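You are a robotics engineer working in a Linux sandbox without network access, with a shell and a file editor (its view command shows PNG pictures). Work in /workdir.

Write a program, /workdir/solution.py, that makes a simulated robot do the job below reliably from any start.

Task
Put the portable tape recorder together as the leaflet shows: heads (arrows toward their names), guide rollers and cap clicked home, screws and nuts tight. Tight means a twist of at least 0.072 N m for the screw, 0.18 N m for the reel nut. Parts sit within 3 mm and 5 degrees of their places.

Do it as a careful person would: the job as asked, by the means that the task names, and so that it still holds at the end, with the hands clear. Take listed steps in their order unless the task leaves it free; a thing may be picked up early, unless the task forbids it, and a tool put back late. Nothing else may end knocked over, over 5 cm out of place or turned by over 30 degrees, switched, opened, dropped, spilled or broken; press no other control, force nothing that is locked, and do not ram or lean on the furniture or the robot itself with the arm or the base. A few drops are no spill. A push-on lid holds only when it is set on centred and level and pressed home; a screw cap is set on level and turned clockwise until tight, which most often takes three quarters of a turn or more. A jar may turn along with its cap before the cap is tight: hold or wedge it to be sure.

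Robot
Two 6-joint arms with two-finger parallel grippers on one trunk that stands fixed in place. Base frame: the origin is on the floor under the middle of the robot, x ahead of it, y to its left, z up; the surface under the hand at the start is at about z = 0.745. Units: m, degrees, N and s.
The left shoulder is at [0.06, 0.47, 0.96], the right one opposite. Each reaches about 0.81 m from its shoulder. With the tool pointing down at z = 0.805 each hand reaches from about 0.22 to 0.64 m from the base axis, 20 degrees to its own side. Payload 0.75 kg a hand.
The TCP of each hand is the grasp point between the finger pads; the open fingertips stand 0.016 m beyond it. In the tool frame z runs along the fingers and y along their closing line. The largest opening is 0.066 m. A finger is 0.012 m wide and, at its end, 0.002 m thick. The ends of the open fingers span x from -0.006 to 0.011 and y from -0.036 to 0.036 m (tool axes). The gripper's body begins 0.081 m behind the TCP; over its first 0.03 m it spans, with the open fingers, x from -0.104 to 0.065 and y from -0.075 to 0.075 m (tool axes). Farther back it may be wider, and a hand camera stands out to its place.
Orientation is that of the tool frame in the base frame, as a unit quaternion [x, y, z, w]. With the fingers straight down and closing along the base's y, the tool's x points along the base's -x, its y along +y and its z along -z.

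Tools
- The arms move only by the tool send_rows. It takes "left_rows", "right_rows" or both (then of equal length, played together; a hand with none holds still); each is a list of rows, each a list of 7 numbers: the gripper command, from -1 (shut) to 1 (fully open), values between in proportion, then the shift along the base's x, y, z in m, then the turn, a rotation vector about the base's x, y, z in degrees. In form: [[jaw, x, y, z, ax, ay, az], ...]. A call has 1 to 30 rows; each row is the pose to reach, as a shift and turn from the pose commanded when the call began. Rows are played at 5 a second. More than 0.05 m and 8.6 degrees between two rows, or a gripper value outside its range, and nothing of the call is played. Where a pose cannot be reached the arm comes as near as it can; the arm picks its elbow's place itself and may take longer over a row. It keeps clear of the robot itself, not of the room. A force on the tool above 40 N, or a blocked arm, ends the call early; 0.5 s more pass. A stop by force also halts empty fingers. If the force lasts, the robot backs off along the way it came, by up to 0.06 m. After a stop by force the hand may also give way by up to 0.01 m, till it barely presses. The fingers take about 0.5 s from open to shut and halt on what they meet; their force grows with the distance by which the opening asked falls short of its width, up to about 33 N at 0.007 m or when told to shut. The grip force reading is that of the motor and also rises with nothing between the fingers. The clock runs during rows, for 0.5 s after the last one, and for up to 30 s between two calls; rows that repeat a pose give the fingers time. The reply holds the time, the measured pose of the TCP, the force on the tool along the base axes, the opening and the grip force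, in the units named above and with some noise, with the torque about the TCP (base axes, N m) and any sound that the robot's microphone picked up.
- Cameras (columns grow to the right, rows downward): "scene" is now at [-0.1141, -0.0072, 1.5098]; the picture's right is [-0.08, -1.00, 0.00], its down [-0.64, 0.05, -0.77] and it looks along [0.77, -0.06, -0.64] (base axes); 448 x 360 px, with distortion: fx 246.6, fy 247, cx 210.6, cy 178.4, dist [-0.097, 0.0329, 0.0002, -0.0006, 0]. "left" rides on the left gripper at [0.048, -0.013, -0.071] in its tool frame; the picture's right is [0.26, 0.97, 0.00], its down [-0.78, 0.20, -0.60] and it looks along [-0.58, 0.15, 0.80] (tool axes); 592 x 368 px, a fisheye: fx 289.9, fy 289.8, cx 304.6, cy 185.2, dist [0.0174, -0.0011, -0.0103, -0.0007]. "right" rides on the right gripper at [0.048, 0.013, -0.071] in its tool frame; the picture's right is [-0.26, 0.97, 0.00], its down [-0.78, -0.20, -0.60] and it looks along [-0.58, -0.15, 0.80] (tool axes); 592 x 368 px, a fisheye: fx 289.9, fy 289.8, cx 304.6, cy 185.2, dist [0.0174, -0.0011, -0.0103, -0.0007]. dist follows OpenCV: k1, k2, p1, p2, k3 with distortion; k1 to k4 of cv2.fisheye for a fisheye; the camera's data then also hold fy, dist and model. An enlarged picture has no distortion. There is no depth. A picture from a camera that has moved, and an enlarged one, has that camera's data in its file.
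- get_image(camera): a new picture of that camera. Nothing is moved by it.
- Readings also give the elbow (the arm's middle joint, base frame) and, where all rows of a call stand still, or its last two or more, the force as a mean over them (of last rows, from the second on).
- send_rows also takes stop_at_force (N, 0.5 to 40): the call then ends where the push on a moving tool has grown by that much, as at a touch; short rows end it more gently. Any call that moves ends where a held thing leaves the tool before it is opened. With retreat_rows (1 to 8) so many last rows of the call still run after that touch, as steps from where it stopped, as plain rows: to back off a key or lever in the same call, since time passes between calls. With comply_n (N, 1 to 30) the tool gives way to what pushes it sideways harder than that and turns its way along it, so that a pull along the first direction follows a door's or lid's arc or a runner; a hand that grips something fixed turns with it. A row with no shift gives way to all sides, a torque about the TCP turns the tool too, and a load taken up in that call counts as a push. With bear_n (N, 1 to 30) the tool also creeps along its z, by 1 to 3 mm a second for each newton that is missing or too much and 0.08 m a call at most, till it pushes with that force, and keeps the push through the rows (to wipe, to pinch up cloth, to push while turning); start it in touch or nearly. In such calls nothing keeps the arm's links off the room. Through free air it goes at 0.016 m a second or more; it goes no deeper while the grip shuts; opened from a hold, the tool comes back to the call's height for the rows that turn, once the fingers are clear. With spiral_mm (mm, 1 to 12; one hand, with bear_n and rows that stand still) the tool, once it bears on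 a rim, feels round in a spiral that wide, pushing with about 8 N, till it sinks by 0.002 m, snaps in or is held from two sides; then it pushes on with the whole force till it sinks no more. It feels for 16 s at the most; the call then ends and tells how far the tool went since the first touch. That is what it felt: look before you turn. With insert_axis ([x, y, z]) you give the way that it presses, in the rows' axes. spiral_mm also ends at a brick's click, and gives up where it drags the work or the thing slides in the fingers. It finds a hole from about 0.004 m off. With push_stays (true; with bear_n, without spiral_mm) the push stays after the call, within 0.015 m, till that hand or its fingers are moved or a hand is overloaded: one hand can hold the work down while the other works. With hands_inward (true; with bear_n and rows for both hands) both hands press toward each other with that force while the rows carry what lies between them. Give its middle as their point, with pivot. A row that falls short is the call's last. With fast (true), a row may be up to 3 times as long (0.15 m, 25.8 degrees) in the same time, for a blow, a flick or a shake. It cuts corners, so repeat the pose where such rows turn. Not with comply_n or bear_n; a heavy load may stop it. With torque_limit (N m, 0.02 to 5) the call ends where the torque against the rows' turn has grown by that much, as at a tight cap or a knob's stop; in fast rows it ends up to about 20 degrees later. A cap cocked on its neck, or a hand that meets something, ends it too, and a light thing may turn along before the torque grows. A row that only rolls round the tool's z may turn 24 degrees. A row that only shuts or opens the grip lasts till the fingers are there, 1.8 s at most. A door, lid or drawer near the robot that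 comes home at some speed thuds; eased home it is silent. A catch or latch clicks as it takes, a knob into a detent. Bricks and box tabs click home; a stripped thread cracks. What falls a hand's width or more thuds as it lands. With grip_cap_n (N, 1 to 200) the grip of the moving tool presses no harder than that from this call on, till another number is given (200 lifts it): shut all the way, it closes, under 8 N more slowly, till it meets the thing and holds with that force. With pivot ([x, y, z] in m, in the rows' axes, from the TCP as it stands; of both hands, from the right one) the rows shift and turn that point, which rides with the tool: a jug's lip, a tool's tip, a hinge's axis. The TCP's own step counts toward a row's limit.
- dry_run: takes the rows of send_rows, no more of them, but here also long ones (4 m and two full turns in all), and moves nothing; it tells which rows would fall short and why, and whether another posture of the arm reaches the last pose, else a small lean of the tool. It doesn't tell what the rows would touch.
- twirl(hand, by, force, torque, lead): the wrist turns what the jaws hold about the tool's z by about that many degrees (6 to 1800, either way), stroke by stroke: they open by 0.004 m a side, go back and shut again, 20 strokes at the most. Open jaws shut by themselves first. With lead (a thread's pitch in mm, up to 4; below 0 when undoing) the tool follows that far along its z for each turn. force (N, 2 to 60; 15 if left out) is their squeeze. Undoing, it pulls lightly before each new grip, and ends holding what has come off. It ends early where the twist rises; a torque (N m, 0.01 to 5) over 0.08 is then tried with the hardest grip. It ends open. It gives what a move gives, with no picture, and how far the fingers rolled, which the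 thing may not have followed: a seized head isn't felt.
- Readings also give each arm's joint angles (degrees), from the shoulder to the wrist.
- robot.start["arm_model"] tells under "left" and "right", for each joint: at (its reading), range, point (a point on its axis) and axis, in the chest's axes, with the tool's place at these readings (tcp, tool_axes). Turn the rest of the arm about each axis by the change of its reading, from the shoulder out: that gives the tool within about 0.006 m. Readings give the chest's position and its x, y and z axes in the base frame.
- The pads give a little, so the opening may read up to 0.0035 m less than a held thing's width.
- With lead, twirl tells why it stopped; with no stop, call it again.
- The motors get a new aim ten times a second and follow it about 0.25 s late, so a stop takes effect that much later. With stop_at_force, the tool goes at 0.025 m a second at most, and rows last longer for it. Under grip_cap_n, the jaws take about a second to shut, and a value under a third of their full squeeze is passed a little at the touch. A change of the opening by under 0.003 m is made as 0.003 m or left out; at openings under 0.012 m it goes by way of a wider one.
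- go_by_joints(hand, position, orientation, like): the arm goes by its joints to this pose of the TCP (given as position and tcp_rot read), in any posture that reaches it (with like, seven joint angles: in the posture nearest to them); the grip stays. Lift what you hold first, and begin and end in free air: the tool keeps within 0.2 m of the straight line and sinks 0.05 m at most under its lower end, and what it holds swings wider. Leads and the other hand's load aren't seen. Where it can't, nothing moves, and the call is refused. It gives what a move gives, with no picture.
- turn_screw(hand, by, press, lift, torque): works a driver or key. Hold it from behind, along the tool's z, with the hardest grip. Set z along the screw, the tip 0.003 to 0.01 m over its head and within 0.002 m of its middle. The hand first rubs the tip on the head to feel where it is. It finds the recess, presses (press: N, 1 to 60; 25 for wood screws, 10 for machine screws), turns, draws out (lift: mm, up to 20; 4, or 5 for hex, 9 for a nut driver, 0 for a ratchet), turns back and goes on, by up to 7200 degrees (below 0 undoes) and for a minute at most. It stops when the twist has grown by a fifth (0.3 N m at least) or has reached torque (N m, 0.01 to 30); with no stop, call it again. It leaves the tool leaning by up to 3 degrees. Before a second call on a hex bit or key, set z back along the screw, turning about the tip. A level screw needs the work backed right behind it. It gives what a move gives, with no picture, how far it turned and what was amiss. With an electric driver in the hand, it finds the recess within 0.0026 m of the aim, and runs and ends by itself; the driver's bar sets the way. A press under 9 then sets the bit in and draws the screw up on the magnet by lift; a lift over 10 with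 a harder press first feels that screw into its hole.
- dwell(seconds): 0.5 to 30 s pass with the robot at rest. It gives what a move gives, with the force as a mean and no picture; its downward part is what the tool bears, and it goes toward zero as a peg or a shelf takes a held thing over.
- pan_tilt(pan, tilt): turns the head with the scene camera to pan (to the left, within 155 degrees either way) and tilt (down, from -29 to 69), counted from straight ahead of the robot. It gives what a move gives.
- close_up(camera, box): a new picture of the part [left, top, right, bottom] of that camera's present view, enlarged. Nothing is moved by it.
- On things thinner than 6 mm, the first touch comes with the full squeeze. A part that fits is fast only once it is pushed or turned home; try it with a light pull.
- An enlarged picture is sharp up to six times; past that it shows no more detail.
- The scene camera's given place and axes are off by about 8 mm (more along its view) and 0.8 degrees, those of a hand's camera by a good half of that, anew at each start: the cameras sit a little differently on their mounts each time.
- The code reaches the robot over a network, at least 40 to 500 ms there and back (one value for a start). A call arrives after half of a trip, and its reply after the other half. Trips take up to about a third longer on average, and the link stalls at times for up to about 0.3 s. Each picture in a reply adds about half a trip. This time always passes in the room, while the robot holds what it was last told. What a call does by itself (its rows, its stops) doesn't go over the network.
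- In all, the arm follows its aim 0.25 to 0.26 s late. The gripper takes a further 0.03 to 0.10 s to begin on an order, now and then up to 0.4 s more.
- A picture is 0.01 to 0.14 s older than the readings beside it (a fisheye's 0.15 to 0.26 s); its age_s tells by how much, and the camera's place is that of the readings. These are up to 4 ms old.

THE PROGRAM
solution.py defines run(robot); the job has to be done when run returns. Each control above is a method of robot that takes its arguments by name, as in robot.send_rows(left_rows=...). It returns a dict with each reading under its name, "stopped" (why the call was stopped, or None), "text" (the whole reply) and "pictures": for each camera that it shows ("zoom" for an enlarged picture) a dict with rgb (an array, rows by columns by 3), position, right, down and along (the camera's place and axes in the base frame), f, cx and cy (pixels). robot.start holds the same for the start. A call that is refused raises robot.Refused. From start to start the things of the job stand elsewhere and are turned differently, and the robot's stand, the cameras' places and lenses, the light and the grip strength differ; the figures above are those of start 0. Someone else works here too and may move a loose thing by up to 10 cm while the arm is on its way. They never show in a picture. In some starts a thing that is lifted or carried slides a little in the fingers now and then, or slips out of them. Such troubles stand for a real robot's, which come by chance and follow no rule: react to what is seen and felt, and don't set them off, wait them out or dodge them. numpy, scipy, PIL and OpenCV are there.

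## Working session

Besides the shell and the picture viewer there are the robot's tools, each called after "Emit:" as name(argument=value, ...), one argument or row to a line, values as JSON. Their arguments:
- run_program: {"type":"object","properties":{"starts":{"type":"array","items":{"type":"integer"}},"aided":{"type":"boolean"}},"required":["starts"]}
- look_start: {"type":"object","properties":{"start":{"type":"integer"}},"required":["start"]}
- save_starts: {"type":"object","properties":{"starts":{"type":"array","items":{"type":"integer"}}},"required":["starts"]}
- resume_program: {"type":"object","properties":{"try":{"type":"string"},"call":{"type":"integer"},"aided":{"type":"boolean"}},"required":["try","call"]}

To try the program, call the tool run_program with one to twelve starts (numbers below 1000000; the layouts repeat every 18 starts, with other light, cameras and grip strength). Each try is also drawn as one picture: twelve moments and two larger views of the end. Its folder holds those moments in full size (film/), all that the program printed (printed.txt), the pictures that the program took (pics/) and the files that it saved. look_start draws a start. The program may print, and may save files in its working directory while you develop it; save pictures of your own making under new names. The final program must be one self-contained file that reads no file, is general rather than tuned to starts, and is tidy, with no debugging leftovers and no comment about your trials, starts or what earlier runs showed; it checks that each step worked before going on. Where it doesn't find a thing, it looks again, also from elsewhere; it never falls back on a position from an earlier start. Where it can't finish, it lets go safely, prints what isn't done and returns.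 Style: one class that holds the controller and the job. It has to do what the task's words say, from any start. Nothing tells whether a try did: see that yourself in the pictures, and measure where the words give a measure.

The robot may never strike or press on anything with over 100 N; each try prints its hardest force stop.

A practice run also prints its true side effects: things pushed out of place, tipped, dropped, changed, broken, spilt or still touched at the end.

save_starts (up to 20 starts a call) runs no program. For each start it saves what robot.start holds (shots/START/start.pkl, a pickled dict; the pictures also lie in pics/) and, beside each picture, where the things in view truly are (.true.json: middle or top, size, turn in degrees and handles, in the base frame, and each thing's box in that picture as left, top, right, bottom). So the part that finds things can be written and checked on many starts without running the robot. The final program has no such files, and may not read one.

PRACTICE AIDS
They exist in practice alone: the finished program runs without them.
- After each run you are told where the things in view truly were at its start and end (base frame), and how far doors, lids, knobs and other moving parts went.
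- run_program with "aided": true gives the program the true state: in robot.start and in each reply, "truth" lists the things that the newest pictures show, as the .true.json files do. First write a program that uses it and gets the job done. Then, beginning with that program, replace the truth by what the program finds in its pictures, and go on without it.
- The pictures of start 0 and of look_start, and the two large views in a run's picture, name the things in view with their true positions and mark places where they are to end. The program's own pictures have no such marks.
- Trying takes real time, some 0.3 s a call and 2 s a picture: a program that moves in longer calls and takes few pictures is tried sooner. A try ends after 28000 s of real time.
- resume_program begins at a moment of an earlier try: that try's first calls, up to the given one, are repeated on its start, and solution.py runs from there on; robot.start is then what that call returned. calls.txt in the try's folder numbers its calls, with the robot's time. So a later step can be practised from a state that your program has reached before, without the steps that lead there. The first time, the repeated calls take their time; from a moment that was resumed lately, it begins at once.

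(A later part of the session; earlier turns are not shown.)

```bash
cd /workdir/dev; sed -n 278,290p src/e_robot.py; cat src/d_plan.py; cat src/a_geom.py
```

```text
        for thing in self.things:
            if not any(thing is other for other in without):
                if thing is self.held:
                    view.screens += placed(lumps(thing.kind.shape), tool @ thing.pose)
                elif thing.seat:
                    view.screens += placed(lumps(thing.kind.shape), self.pose_of(thing))
        return view

    def observe(self, view, shape, predict, least):
        """Corrects the errors' estimate by where a shape, predicted from them in the camera's frame, shows in a view.
        Where it shows poorly, the estimate may be worse than thought, or the recorder may have been pushed."""
        guess, pushed, best = predict(self.errors), np.zeros((36, 36)), None
        gain = np.array([apart(guess, predict(self.errors + step)) for step in 1e-5 * np.eye(36)]).T / 1e-5


# ---------------------------------------------------------------- choosing grasps
# A relief is a map of the heights of everything on the table, in cells of a millimetre.

LEANS, TURNS = np.arange(-140, 141, 5), np.arange(-240, 241, 10)
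PAD_MIDDLE, PAD_HALF, FINGERTIP = 2.9, 5, 16


def cells(points):
    return ((points[..., :2] - MAP_CORNER) / MM).astype(np.int32).clip(0, np.array(MAP_SIZE) - 1)


def heights_at(relief, points):
    cell = cells(points)
    return relief[cell[..., 0], cell[..., 1]]


def reliefs_of(floor, shape):
    """The relief with its things grown by 1, 4 and 12 mm."""
    relief = floor.copy()
    for body in sorted(lumps(shape), key=lambda body: body.points[:, 2].max()):
        cv2.fillConvexPoly(relief, cv2.convexHull(cells(body.points)[:, ::-1].copy()), float(body.points[:, 2].max()))
    return [cv2.dilate(relief, cv2.getStructuringElement(cv2.MORPH_ELLIPSE, (2 * grown + 1,) * 2)) for grown in (1, 4, 12)]


def headroom(relief, poses, points):
    """For each pose, how far (mm) the lowest of some points that ride with it stays above a relief."""
    lowest = []
    for some in np.array_split(np.float32(poses), len(poses) // 1000 + 1):
        spots = np.float32(points) @ some[:, :3, :3].transpose(0, 2, 1) + some[:, None, :3, 3]
        lowest.append((spots[..., 2] - heights_at(relief, spots)).min(1))
    return np.concatenate(lowest) / MM


def tools_for(holds, leans, room, bite=9):
    """Tool poses that take holds with the middle of the pads, or nearer their lower corner where room (mm) is short,
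    and no farther than `bite` from the fingertips."""
    tools = holds @ leaning(0, leans)
    sine, cosine = tools[..., 2, 0], np.maximum(-tools[..., 2, 2], 0.3)
    inset = np.minimum(PAD_HALF, 0.5 * room / np.maximum(abs(sine), 1e-3))
    x, z = PAD_MIDDLE - np.sign(sine) * (PAD_HALF - inset), FINGERTIP - np.minimum((room - inset * abs(sine)) / cosine, bite)
    tools[..., :3, 3] -= (x[..., None] * tools[..., :3, 0] + z[..., None] * tools[..., :3, 2]) * MM
    return tools


def rise_for(tools, relief, gap):
    """How far (mm) tool poses must be raised for the fingertips to clear a relief."""
    return np.maximum(-headroom(relief, tools, hand_points(gap)[0]), 0)


def tool_costs(hand, tools, reliefs, gap, give=1):
    """How bad tool poses are for an arm, if they may be raised by `give` mm over what stands around; infinite if unfit."""
    flat = tools.reshape(-1, 4, 4)
    costs = ramp(180 - tilt_of(flat), 5, 61) + np.where(abs(flat[:, 2, 1]) < 0.25, 0, np.inf)
    able = np.isfinite(costs)
    costs[able] += strain(hand, flat[able])
    able = np.isfinite(costs)
    flat, body = flat[able], hand_points(gap)[1]
    needed, wished = (rise_for(flat, relief, gap) for relief in reliefs[:2])
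    costs[able] += (np.where(needed > give, np.inf, 0.15 * needed) + 0.1 * wished.clip(max=8)
                    + ramp(-headroom(reliefs[1], flat, body) - wished.clip(max=give), -15, -3)
                    + 0.5 * (headroom(reliefs[2], flat, body) < 3))
    return costs.reshape(tools.shape[:-2])


def copies(part, pose):
    """The poses that are the same as one, for a part that is symmetric about its axis."""
    return pose @ turn("z", np.arange(0, 360, part.period if abs(pose[2, 2]) > 0.9 else 360))


def nearest_copy(part, pose, other):
    alike = copies(part, pose)
    return alike[np.einsum("kij,ij->k", alike[:, :3, :3], other[:3, :3]).argmax()]


def grasp_costs(part, poses, reliefs, give=1):
    """Costs by pose, hand, hold and lean."""
    tools = tools_for((poses[:, None] @ part.holds)[:, :, None], LEANS, part.room, part.bite)
    return np.stack([tool_costs(hand, tools, reliefs, part.width + 9, give) for hand in HANDS], 1)


def footprint(part):
    """Points all through a part."""
    points = []
    for body in lumps(part.shape):
        points += [np.linspace(body.points.mean(0), corner, 2 + int(part.radius / 0.008)) for corner in body.points]
    return np.unique((np.vstack(points) / 0.004).round() * 0.004, axis=0)


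def parking_poses(part, reliefs, bare):
    """Ways to put a part down on bare spots of the table."""
    space = cv2.distanceTransform(np.uint8(bare & (reliefs[0] < TABLE + MM)), cv2.DIST_L2, 3)[::10, ::10]
    spots = np.stack(np.indices(space.shape), -1) * 10 * MM + MAP_CORNER
    poses = []
    for anchor in ((0.34, 0), (0.42, 0), (0.38, 0.14), (0.38, -0.14), (0.42, 0.3), (0.42, -0.3)):
        merit = np.minimum(space * MM, part.radius + 0.03) - 0.25 * np.linalg.norm(spots - anchor, axis=-1)
        spot = frame(origin=(*spots[np.unravel_index(merit.argmax(), merit.shape)], TABLE))
        poses += [spot @ turn("z", np.arange(0, 360, 15)) @ rest for rest in part.rests]
    blocked = np.float32(cv2.dilate(np.uint8(~bare), np.ones((13, 13), np.uint8)) | (reliefs[2] > TABLE + MM)) * 2
    return [each[headroom(blocked, each, footprint(part)) > 0] for each in poses]


def first_leg(part, pose, goals, goal_costs, reliefs, bare, barred=()):
    """The first move on the cheapest way from a resting pose to one of the goals, if need be over spots on the table."""
    starts = copies(part, pose)
    give = min(np.ptp(carry(pose, corners_of(part.shape))[:, 2]) / MM / 2 - 1, 9)
    start_costs = grasp_costs(part, starts, reliefs, give)
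    for leg in barred:
        start_costs[:, HANDS.index(leg.hand), :, abs(LEANS - leg.lean) < 8] += 1.5
    ends, end_costs = goals, goal_costs
    if (start_costs.min(0) + goal_costs.min(0)).min() > 3:
        groups = [each for each in parking_poses(part, reliefs, bare) if len(each)]
        spots = np.concatenate(groups or [np.zeros((0, 4, 4))])
        costs = grasp_costs(part, spots, reliefs)
        leaving = np.concatenate([np.broadcast_to(block.min(0), block.shape) if part.period < 90 and abs(each[0, 2, 2]) > 0.9
                                  else block for each, block in zip(groups, np.split(costs, np.cumsum([len(g) for g in groups])))]
                                 or [costs])
        ends = np.concatenate([goals, spots])
        for _ in range(3):
            onward = (leaving + end_costs.min(0)).min((1, 2, 3)) + 2.5
            end_costs = np.concatenate([goal_costs, costs + onward[:, None, None, None]])
    totals = start_costs.min(0) + end_costs.min(0)
    hand, hold, lean = np.unravel_index(totals.argmin(), totals.shape)
    start, end = (each[:, hand, hold, lean].argmin() for each in (start_costs, end_costs))
    rise = rise_for(tools_for(starts[start] @ part.holds[hold], LEANS[[lean]], part.room, part.bite), reliefs[1], part.width + 9)[0]
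    return SimpleNamespace(cost=totals.min(), rise=min(rise, give), hand=HANDS[hand], hold=part.holds[hold], lean=LEANS[lean],
                           start=starts[start], end=ends[end], last=end < len(goals))


def best_stroke(part, pose, reliefs, penalty, anywhere):
    """The hand, grasp and turn (degrees) that turn a fitted part best, with a penalty for each of the TURNS."""
    costs = grasp_costs(part, pose @ turn("z", np.arange(0, 360, 10)), reliefs)
    back, forth = (np.maximum.accumulate([np.roll(costs, -way * step, 0) for step in range(25)]) for way in (-1, 1))
    totals = np.concatenate([back[:0:-1], forth])[:, :36 if anywhere else 1] + penalty[:, None, None, None, None]
    by, start, hand, hold, lean = np.unravel_index(totals.argmin(), totals.shape)
    return SimpleNamespace(cost=totals.min(), hand=HANDS[hand], by=TURNS[by],
                           grasp=tools_for(turn("z", 10 * start) @ part.holds[hold], LEANS[lean], part.room, part.bite))
"""Assembles the portable tape recorder with two arms, guided by models fitted to the cameras' pictures.

Poses are 4 x 4 matrices in metres. Shapes are written in millimetres, angles in degrees; joint angles are radians.
"""
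import itertools
from collections import Counter
from contextlib import suppress
from types import SimpleNamespace

import cv2
import numpy as np
from scipy import fft
from scipy.optimize import lsq_linear
from scipy.spatial import ConvexHull
from scipy.spatial.transform import Rotation

MM = 1e-3
TABLE = 0.745
DECK = 69.5 * MM
TRUNK_FRONT, TRUNK_TOP = 0.183, 0.865
SIDE_TABLE = ((24, 0.865), (120, 0.95))  # millimetres past the table's right edge, and the height to keep above there
MAP_CORNER, MAP_SIZE = np.array([0.1, -0.75]), (850, 1500)
HANDS = ("left", "right")


# ---------------------------------------------------------------- poses

def frame(axes=np.eye(3), origin=(0, 0, 0)):
    pose = np.eye(4)
    pose[:3, :3], pose[:3, 3] = axes, origin
    return pose


def shift(x=0, y=0, z=0):
    """A translation in millimetres."""
    return frame(origin=np.array([x, y, z], float) * MM)


def turn(axis, degrees):
    """Rotations about "x", "y" or "z", one for each angle given."""
    angle = np.radians(degrees)
    i, j = {"x": (1, 2), "y": (2, 0), "z": (0, 1)}[axis]
    pose = np.broadcast_to(np.eye(4), np.shape(angle) + (4, 4)).copy()
    pose[..., i, i] = pose[..., j, j] = np.cos(angle)
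    pose[..., j, i], pose[..., i, j] = np.sin(angle), -np.sin(angle)
    return pose


def inv(pose):
    return np.linalg.inv(pose)


def carry(pose, points):
    return np.asarray(points) @ pose[:3, :3].T + pose[:3, 3]


def unit(vectors):
    vectors = np.asarray(vectors, float)
    return vectors / np.maximum(np.linalg.norm(vectors, axis=-1, keepdims=True), 1e-12)


def rotvec(axes):
    return Rotation.from_matrix(axes).as_rotvec()


def nudged(pose, step):
    """The pose after a shift and a turn (six numbers) in its own frame."""
    return pose @ frame(Rotation.from_rotvec(step[3:]).as_matrix(), step[:3])


def apart(pose, other):
    """The step that nudges one pose into the other."""
    between = inv(pose) @ other
    return np.r_[between[:3, 3], rotvec(between[:3, :3])]


def spread(millimetres, degrees):
    """The covariance of a step."""
    return np.diag(np.r_[np.ones(3) * millimetres * MM, np.radians(np.ones(3) * degrees)] ** 2)


def seen_from(pose, covariance):
    """A covariance of steps in one frame, restated in the frame in which that one has the given pose."""
    lever = np.zeros((6, 6))
    lever[:3, :3] = lever[3:, 3:] = pose[:3, :3]
    lever[:3, 3:] = np.cross(pose[:3, 3], pose[:3, :3].T).T
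    return lever @ covariance @ lever.T


def yaw_of(pose):
    return np.degrees(np.arctan2(pose[..., 1, 0], pose[..., 0, 0]))


def tilt_of(pose):
    return np.degrees(np.arccos(np.clip(pose[..., 2, 2], -1, 1)))


def wrapped(degrees, period=360):
    return (degrees + period / 2) % period - period / 2


def righted(pose):
    """The pose with its z turned straight up the shortest way."""
    axis = unit(np.cross(pose[:3, 2], (0, 0, 1))) * np.radians(tilt_of(pose))
    return frame(Rotation.from_rotvec(axis).as_matrix() @ pose[:3, :3], pose[:3, 3])


def swung(pose, centre, degrees):
    """The pose turned about the vertical through a point."""
    return frame(origin=centre) @ turn("z", degrees) @ frame(origin=-np.asarray(centre)) @ pose


def leaning(azimuth, tilt):
    """A tool that points down and leans toward the azimuth; with a positive tilt its camera is underneath."""
    return turn("z", azimuth) @ turn("y", 180 - np.asarray(tilt))


# ---------------------------------------------------------------- arms

SHOULDER = {"left": np.array([0.06, 0.47, 0.96]), "right": np.array([0.06, -0.47, 0.96])}
UPPER_ARM, FOREARM, WRIST = np.hypot(0.3, 0.06), 0.3, 0.1998
ELBOW_SET = np.arctan2(0.06, 0.3)


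def tool_at(hand, joints):
    """Forward kinematics: waist, shoulder, elbow, forearm roll, wrist pitch, wrist roll."""
    waist, shoulder, elbow, roll, pitch, spin = np.degrees(joints).T
    base = turn("z", waist)
    upper = base @ turn("y", shoulder + np.degrees(ELBOW_SET))
    fore = base @ turn("y", shoulder + elbow)
    tool = fore @ turn("z", roll) @ turn("y", pitch) @ turn("z", spin)
    links = UPPER_ARM * upper[..., :3, 2] + FOREARM * fore[..., :3, 2] + WRIST * tool[..., :3, 2]
    tool[..., :3, 3] = SHOULDER[hand] + links
    return tool


def wrist_of(hand, tool):
    return tool[..., :3, 3] - WRIST * tool[..., :3, 2] - SHOULDER[hand]


def joints_for(hand, tool):
    """Inverse kinematics with the elbow up; a pose too far away gets the stretched arm."""
    wrist = wrist_of(hand, tool)
    far = np.linalg.norm(wrist, axis=-1).clip(0.05, UPPER_ARM + FOREARM - 1e-5)
    waist = np.arctan2(wrist[..., 1], wrist[..., 0])
    slope = np.arctan2(np.hypot(wrist[..., 0], wrist[..., 1]), wrist[..., 2])
    upper = slope - np.arccos((UPPER_ARM ** 2 + far ** 2 - FOREARM ** 2) / (2 * UPPER_ARM * far))
    fore = slope + np.arccos((FOREARM ** 2 + far ** 2 - UPPER_ARM ** 2) / (2 * FOREARM * far))
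    rest = turn("y", -np.degrees(fore)) @ turn("z", -np.degrees(waist)) @ tool
    return np.stack([waist, upper - ELBOW_SET, fore - upper + ELBOW_SET, np.arctan2(rest[..., 1, 2], rest[..., 0, 2]),
                     np.arccos(rest[..., 2, 2].clip(-1, 1)), np.arctan2(rest[..., 2, 1], -rest[..., 2, 0])], -1)


def ramp(value, easy, limit):
    """A cost that grows from 0 at the easy value to 1 at the limit and is infinite past it."""
    share = np.maximum((value - easy) / (limit - easy), 0)
    return np.where(share > 1, np.inf, share ** 2)


def strain(hand, tool):
    """How awkward tool poses are for an arm; infinite where it cannot take them."""
    wrist = wrist_of(hand, tool)
    _, _, _, roll, pitch, spin = np.moveaxis(np.degrees(joints_for(hand, tool)), -1, 0)
    return (2 * ramp(np.linalg.norm(wrist, axis=-1), 0.55, 0.598) + ramp(np.hypot(wrist[..., 0], wrist[..., 1]), 0.28, 0.19)
            + ramp(wrist[..., 0], 0.1, 0.0) + ramp(abs(roll), 40, 150) + ramp(pitch, 40, 15) + ramp(pitch, 90, 106)
            + ramp(abs(spin), 60, 166) / 2)
```

```bash
cd /workdir/dev; cat src/b_shapes.py
```

```text
# ---------------------------------------------------------------- shapes
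# A shape is a list of pieces. A piece has edges to look for (rows of two ends, the normals of the two faces that meet
# there, and whether the edge is sharp), or it is a convex lump that hides things, or a painted patch.

def piece(points, edges=np.zeros((0, 13)), planes=None, paint=None, facing=None):
    return [SimpleNamespace(points=points, edges=edges, planes=planes, paint=paint, facing=facing)]


def disc(radius, x=0, y=0, corners=24):
    angle = np.arange(corners) * 2 * np.pi / corners
    return np.c_[x + radius * np.cos(angle), y + radius * np.sin(angle)]


def oblong(x0, x1, y0, y1):
    return np.array([[x0, y0], [x1, y0], [x1, y1], [x0, y1]], float)


def level(outline, z):
    return np.c_[outline, np.full(len(outline), float(z))] * MM


def lump(points, paint=None):
    return piece(points, planes=np.unique(ConvexHull(points).equations.round(6), axis=0), paint=paint)


def core(radius, z0, z1, paint=None, x=0, y=0):
    """The inside of a turned body: it hides and is painted, but has no edges of its own."""
    ring = disc(radius - 0.1, x, y, 32 if radius > 20 else 16)
    return lump(np.vstack([level(ring, z0), level(ring, z1)]), paint)


def mark(outline, z, paint=None):
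    """A closed line on a face that looks up."""
    ring = level(outline, z)
    up = np.tile((0., 0., 1.), (len(ring), 1))
    return piece(ring, np.c_[ring, np.roll(ring, -1, 0), up, up, up[:, 2]], paint=paint, facing=up[0])


def loft(low, high, paint=None, rims=(True, True), creases=True):
    """The convex body between two level rings of corners that run anticlockwise."""
    next_low, next_high, one = np.roll(low, -1, 0), np.roll(high, -1, 0), np.ones((len(low), 1))
    side = unit(np.cross(next_low - low, high - low))
    before = np.roll(side, 1, 0)
    edges = [np.c_[low, high, side, before, creases & ((side * before).sum(1) < 0.8)]]
    if rims[0]:
        edges.append(np.c_[low, next_low, side, one * (0, 0, -1), one * creases])
    if rims[1]:
        edges.append(np.c_[high, next_high, side, one * (0, 0, 1), one * creases])
    body = lump(np.vstack([low, high]), paint)
    body[0].edges = np.vstack(edges)
    return body


def prism(outline, z0, z1, paint=None, **options):
    return loft(level(outline, z0), level(outline, z1), paint, **options)


def lathe(profile, x=0, y=0):
    """The edges of a turned surface. Its profile (radius, z) has the material on its left; its ends are not edges."""
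    profile = np.array(profile, float)
    corners = int(np.clip(12 * np.sqrt(profile[:, 0].max()), 20, 96))
    angle, one = (np.arange(corners) + 0.5) * 2 * np.pi / corners, np.ones((corners, 1))
    steps = unit(np.diff(profile, axis=0))
    faces = [np.c_[dz * np.cos(angle), dz * np.sin(angle), -dr * one] for dr, dz in steps]
    rings = [level(disc(radius, x, y, corners), z) for radius, z in profile]
    edges = [np.c_[rings[i], np.roll(rings[i], -1, 0), faces[i - 1], faces[i], one] for i in range(1, len(steps))]
    edges += [np.c_[rings[i], rings[i + 1], faces[i], np.roll(faces[i], 1, 0), 0 * one]
              for i in range(len(steps)) if steps[i, 1] > 0.1]
    return piece(np.vstack(rings), np.vstack(edges))


def placed(shape, pose):
    axes, moved = pose[:3, :3], []
    for old in shape:
        edges, planes = old.edges, old.planes
        edges = np.c_[carry(pose, edges[:, :3]), carry(pose, edges[:, 3:6]),
                      edges[:, 6:9] @ axes.T, edges[:, 9:12] @ axes.T, edges[:, 12]]
        if planes is not None:
            normals = planes[:, :3] @ axes.T
            planes = np.c_[normals, planes[:, 3] - normals @ pose[:3, 3]]
        moved += piece(carry(pose, old.points), edges, planes, old.paint, None if old.facing is None else axes @ old.facing)
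    return moved


def lumps(shape):
    return [each for each in shape if each.planes is not None]


def corners_of(shape):
    return np.vstack([each.points for each in lumps(shape)])


def barrel(radius, z0, z1):
    return [(0, z0), (radius - 0.8, z0), (radius, z0 + 0.8), (radius, z1 - 0.8), (radius - 0.8, z1)]


def bore(radius, top):
    return [(radius + 0.8, top), (radius, top - 0.8), (radius, top - 5)]


def pin(radius, z0, z1, x, y):
    return (lathe([(radius, z0), (radius, z1 - 1), (radius - 1, z1), (0, z1)], x, y)
            + core(radius, z0, z1 - 0.9, None, x, y))


def head_shape(paint):
    half = np.array([(1.5, -8.8), (4, -8.5), (6.4, -7.6), (8.3, -6), (9, -3.3), (9, 8.8)])
    plan = np.r_[half, half[::-1] * (-1, 1)]
    body = prism(plan, 0.5, 18.4, paint) + mark(0.94 * plan, 19) + prism(oblong(-2, 2, -9.2, -8), 5.5, 13.5)
    peg = lathe([(0, -7.8), (2, -7.8), (4, -5.9), (3.8, 0)]) + core(3.87, -6.2, 0, "white") + core(2, -7.7, -6, "white")
    return body + peg + mark([(0, -7.1), (5.2, 2), (-5.2, 2)], 19.2, "red")


def cover_shape():
    holes = mark(disc(3.15, -64), 34) + mark(disc(3.15, 64), 34)
    walls = prism(oblong(-75, -72, -16.5, 16.5), 0, 34, "dark") + prism(oblong(72, 75, -16.5, 16.5), 0, 34, "dark")
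    for wall in walls:
        wall.edges = wall.edges[np.minimum(wall.edges[:, 2], wall.edges[:, 5]) < 30 * MM]
    top = prism(oblong(-75, 75, -16.5, 16.5), 31, 34, "slate", rims=(False, True))
    back = prism(oblong(-75, 75, 14, 16.5), 0, 31, "dark", rims=(True, False))
    return top + walls + back + holes


def reel_shape():
    shape = lathe([(9, 11)] + bore(4.3, 11)) + core(63.5, 9.8, 10.1, "steel") + core(22, 0.1, 10)
    for z in (1.3, 11):
        shape += lathe([(55, z - 1.3), (63.5, z - 1.3), (63.5, z), (55, z)])
    outer, inner = np.radians(np.linspace(15.75, 104.25, 12)), np.radians(np.linspace(91.5, 28.5, 8))
    window = mark(np.r_[np.c_[np.cos(outer), np.sin(outer)] * 55, np.c_[np.cos(inner), np.sin(inner)] * 21.2], 11, "gap")
    return shape + [each for angle in (0, 120, 240) for each in placed(window, turn("z", angle))]


def guide_shape():
    profile = barrel(12.5, 0, 18)
    profile[3:3] = [(12.5, 2.1), (10.4, 2.8), (10.4, 15.2), (12.5, 15.9)]
    return (lathe(profile + bore(3.2, 18))
            + core(12.5, 0.9, 2, "white") + core(10.4, 1, 17, "white") + core(12.5, 16, 17.1, "white"))


def screw_shape():
    return (lathe([(0, 0), (1.65, 0), (2.5, 0.85), (2.5, 15), (4.5, 15), (4.5, 19.5), (4, 20), (0, 20)])
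            + core(2.5, 0.3, 15, "steel") + core(4.5, 15, 19.6, "steel"))


def pinch_roller_shape():
    return (lathe(barrel(14, 2, 14) + [(8.3, 14), (7.5, 13.2)]) + lathe(barrel(7.5, 13, 16)[2:] + bore(3.3, 16))
            + core(14, 2.5, 13.3, "dark") + core(7.5, 0, 15.1) + mark(disc(7.5), 15.2, "gold") + mark(disc(3.3), 15.2, "dark"))


def recorder_shape():
    """In the recorder's frame: the middle of the deck, x to the right and y to the back."""
    shape = mark(oblong(-148, 148, -103, 103), 0, "deck")
    shape += lump(np.vstack([level(oblong(-150, 150, -105, 105), z) for z in (-69.5, -2.5)]
                            + [level(oblong(-148, 148, -103, 103), 0)]), "dark")
    shape += lump(np.vstack([level(oblong(-50, 115, -117, -105), z) for z in (-46, -22)]))
    shape += prism(oblong(-89, 53, -73, -47), 0, 8, "dark")
    for side in (-1, 1):
        shape += lathe([(3.9, 0), (3.9, 23.5), (0, 23.5)], 72 * side, 42) + core(3.9, 0, 23.4, None, 72 * side, 42)
        shape += pin(2.6, 23.5, 36.5, 72 * side, 42) + pin(2.92, 0, 17.3, 126 * side, -50)
        shape += mark(disc(2.87, 140.4 * side, 95), 0) + mark(disc(2.87, 140.4 * side, -95), 0)
    shape += pin(2.92, 0, 22, 85, -57) + pin(2.92, 0, 24, 85, -81)
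    for x in (-52, -18, 16):
        shape += mark(disc(4.07, x, -60), 8)
    for x in (-82, 46):
        shape += lathe([(6.5, 8), (6.5, 30.7), (0, 30.7)], x, -60) + core(6.5, 8, 30.6, None, x, -60)
        shape += mark(disc(2.45, x, -60), 30.7)
    shape += lump(np.vstack([level(oblong(-70, 34, -93, -81), z) for z in (-1, 0.05)]))
    for x0, x1 in ((-69, -35), (-35, -1.4), (-1.4, 33)):
        shape += mark(oblong(x0, x1, -91.6, -82.1), 0)
    return shape


def finger_rings(gap, side, z, margin=0.0):
    """A finger's cross-section (mm) at a height z of the tool frame; its tip is at z = 16."""
    back = 16 - z
    inner, outer = gap / 2 + 0.094 * back - margin, gap / 2 + 1.57 + 0.443 * back + margin
    return oblong(-2.08 - 0.358 * back - margin, 7.9 + 0.19 * back + margin, *sorted((side * inner, side * outer)))


def fingers_shape(gap, length=38, margin=0.0):
    return [each for side in (-1, 1) for each in loft(
        level(finger_rings(gap, side, 16 - length, margin), 16 - length),
        level(finger_rings(gap, side, 16, margin), 16 + margin), rims=(False, True), creases=False)]


def hand_points(gap):
    """Points all over the hand in the tool frame: those near the fingertips, and the rest."""
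    def rim(ring, z, count):
        return np.vstack([level(np.linspace(a, b, count, endpoint=False), z) for a, b in zip(ring, np.roll(ring, -1, 0))])

    tips = [rim(finger_rings(gap, side, z), z, 2 + (z < 10)) for side in (-1, 1) for z in (16, 12, 8, 3, -3, -10)]
    rest = [rim(finger_rings(gap, side, z), z, 3) for side in (-1, 1) for z in (-20, -32, -44, -56)]
    rest += [rim(oblong(-20, 20, -75, 75), z, 8) for z in (-81, -100)]
    rest += [rim(oblong(46, 65, -22, 22), z, 3) for z in (-73, -92)]
    rest += [rim(oblong(x - 10, x, -22, 22), z, 3) for x, z in ((-95, -96), (-75, -104), (-55, -113), (-104, -117))]
    rest += [rim(oblong(-32, 32, -32, 32), z, 2) for z in (-130, -170, -210)]
    return np.vstack(tips), np.vstack(rest)


# ---------------------------------------------------------------- parts
# A part's frame lies on its axis, with z up as it is fitted. The fingers take it across `width` at the height `grip`
# and may reach `room` past that. It leads with its end at `lead`, and is the same after a turn by `period`.

def kind(shape, width=0, grip=0, room=6, bite=9, period=10, lead=0, rests=((0, 0),), perches=(), usual=1, sides=(0,),
         offset=0, scale=None):
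    corners = corners_of(shape)
    middle = np.array([0, 0, (corners[:, 2].min() + corners[:, 2].max()) / 2])

    def lying(tilt, side):
        pose = turn("y", tilt) @ turn("z", side) @ frame(origin=-middle)
        return frame(origin=(0, 0, -carry(pose, corners)[:, 2].min())) @ pose

    radius = np.linalg.norm(corners - middle, axis=1).max()
    holds = np.array([turn("z", side) @ shift(0, offset, grip) @ turn("z", flip) for side in sides for flip in (0, 180)])
    return SimpleNamespace(shape=shape, width=width, room=room, bite=bite, period=period, lead=lead, holds=holds,
                           rests=[lying(*each) for each in rests], perches=[lying(*each) for each in perches], usual=usual,
                           middle=middle, radius=radius, scale=scale or radius / MM)


UPRIGHT, LYING, INVERTED = (0, 0), (90, 0), (180, 0)
HEAD = dict(width=18, grip=8.5, room=7, bite=2, period=360, lead=-8, rests=(LYING, (90, 180), (90, -90), INVERTED),
            perches=((90, 90), (116, 0), (116, 180)), usual=2, sides=(0, 90))
KINDS = {
    "erase head": kind(head_shape("dark"), **HEAD),
    "record head": kind(head_shape("silver"), **HEAD),
    "playback head": kind(head_shape("gold"), **HEAD),
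    "head cover": kind(cover_shape(), 33, 32, period=360, scale=35),
    "screw": kind(screw_shape(), 9, 17.5, 3.3, rests=((81, 0),), perches=(INVERTED,), scale=7),
    "capstan sleeve": kind(lathe(barrel(7, 0, 20) + bore(3.3, 20)) + core(7, 0.5, 19.1, "gold")
                           + mark(disc(3.3), 19.2, "dark"), 14, 14, perches=(LYING,)),
    "pinch roller": kind(pinch_roller_shape(), 28, 9, perches=(LYING,)),
    "roller cap": kind(lathe(barrel(9, 0, 12) + [(0, 12)]) + core(9, 0.5, 11.3, "blue"), 18, 8, perches=(LYING, INVERTED)),
    "guide roller": kind(guide_shape(), 25, 14, 7, perches=(LYING,)),
    "reel table": kind(lathe(barrel(27, 0, 14) + bore(4.3, 14)) + core(27, 0.5, 13.1, "dark"), 54, 9, 7),
    "empty reel": kind(reel_shape(), 8.5, 9, 7, period=120, sides=(-30,), offset=59.25),
    "reel nut": kind(lathe([(0, 5), (13.1, 5), (13.1, 15)] + bore(3.3, 15)) + core(13.1, 5, 14.8, "red")
                     + core(7, 0, 5, "red"), 26.5, 10.5, 7, perches=(LYING, INVERTED)),
}
CLUTTER = {
    "block": kind(prism(oblong(-100, 100, -18, 18), 0, 10, "gold"), period=180, scale=35),
    "screwdriver": kind(placed(lathe([(3, -115), (3, -10), (12, -10), (16, 50), (15, 85), (0, 90)]) + core(3, -115, -10, "steel")
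                               + core(14, -10, 15, "red") + core(16, 15, 75, "dark") + core(15, 75, 90, "red"), turn("y", 90)),
                        period=360, scale=30),
}
THINGS = {**KINDS, **CLUTTER}
RECORDER = kind(recorder_shape(), period=360, scale=120)
DECK_TOP = prism(oblong(-148, 148, -103, 103), -1, 0)


def seat(name, x, y, z, mouth, rest=0, task="set", pitch=0, through=None):
    """A part's place in the recorder's frame, the height at which it meets its pin or hole, and how far above its
    place it stops until it is pressed or screwed home."""
    return SimpleNamespace(name=name, pose=shift(x, y, z), clear=mouth - z - KINDS[name].lead, rest=rest, task=task, pitch=pitch,
                           through=through)


LEAFLET = [
    [seat(name, x, -60, 8, 8, 6.5, "click") for name, x in (("erase head", -52), ("record head", -18), ("playback head", 16))],
    [seat("head cover", -18, -60, 0, 31)],
    [seat("screw", x, -60, 19, 34, 5, "screw", 0.8, "head cover") for x in (-82, 46)],
    [seat("capstan sleeve", 85, -57, 0, 22), seat("pinch roller", 85, -81, 0, 24), seat("roller cap", 85, -81, 16, 24, 4, "click")],
    [seat("guide roller", x, -50, 0, 17.3, 5, "click") for x in (-126, 126)],
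    [seat("reel table", x, 42, 0, 36.5) for x in (-72, 72)],
    [seat("empty reel", x, 42, 14, 36.5) for x in (-72, 72)],
    [seat("reel nut", x, 42, 25, 36.5, 5.5, "screw", 1) for x in (-72, 72)],
]
SEATS = [each for step in LEAFLET for each in step]
```

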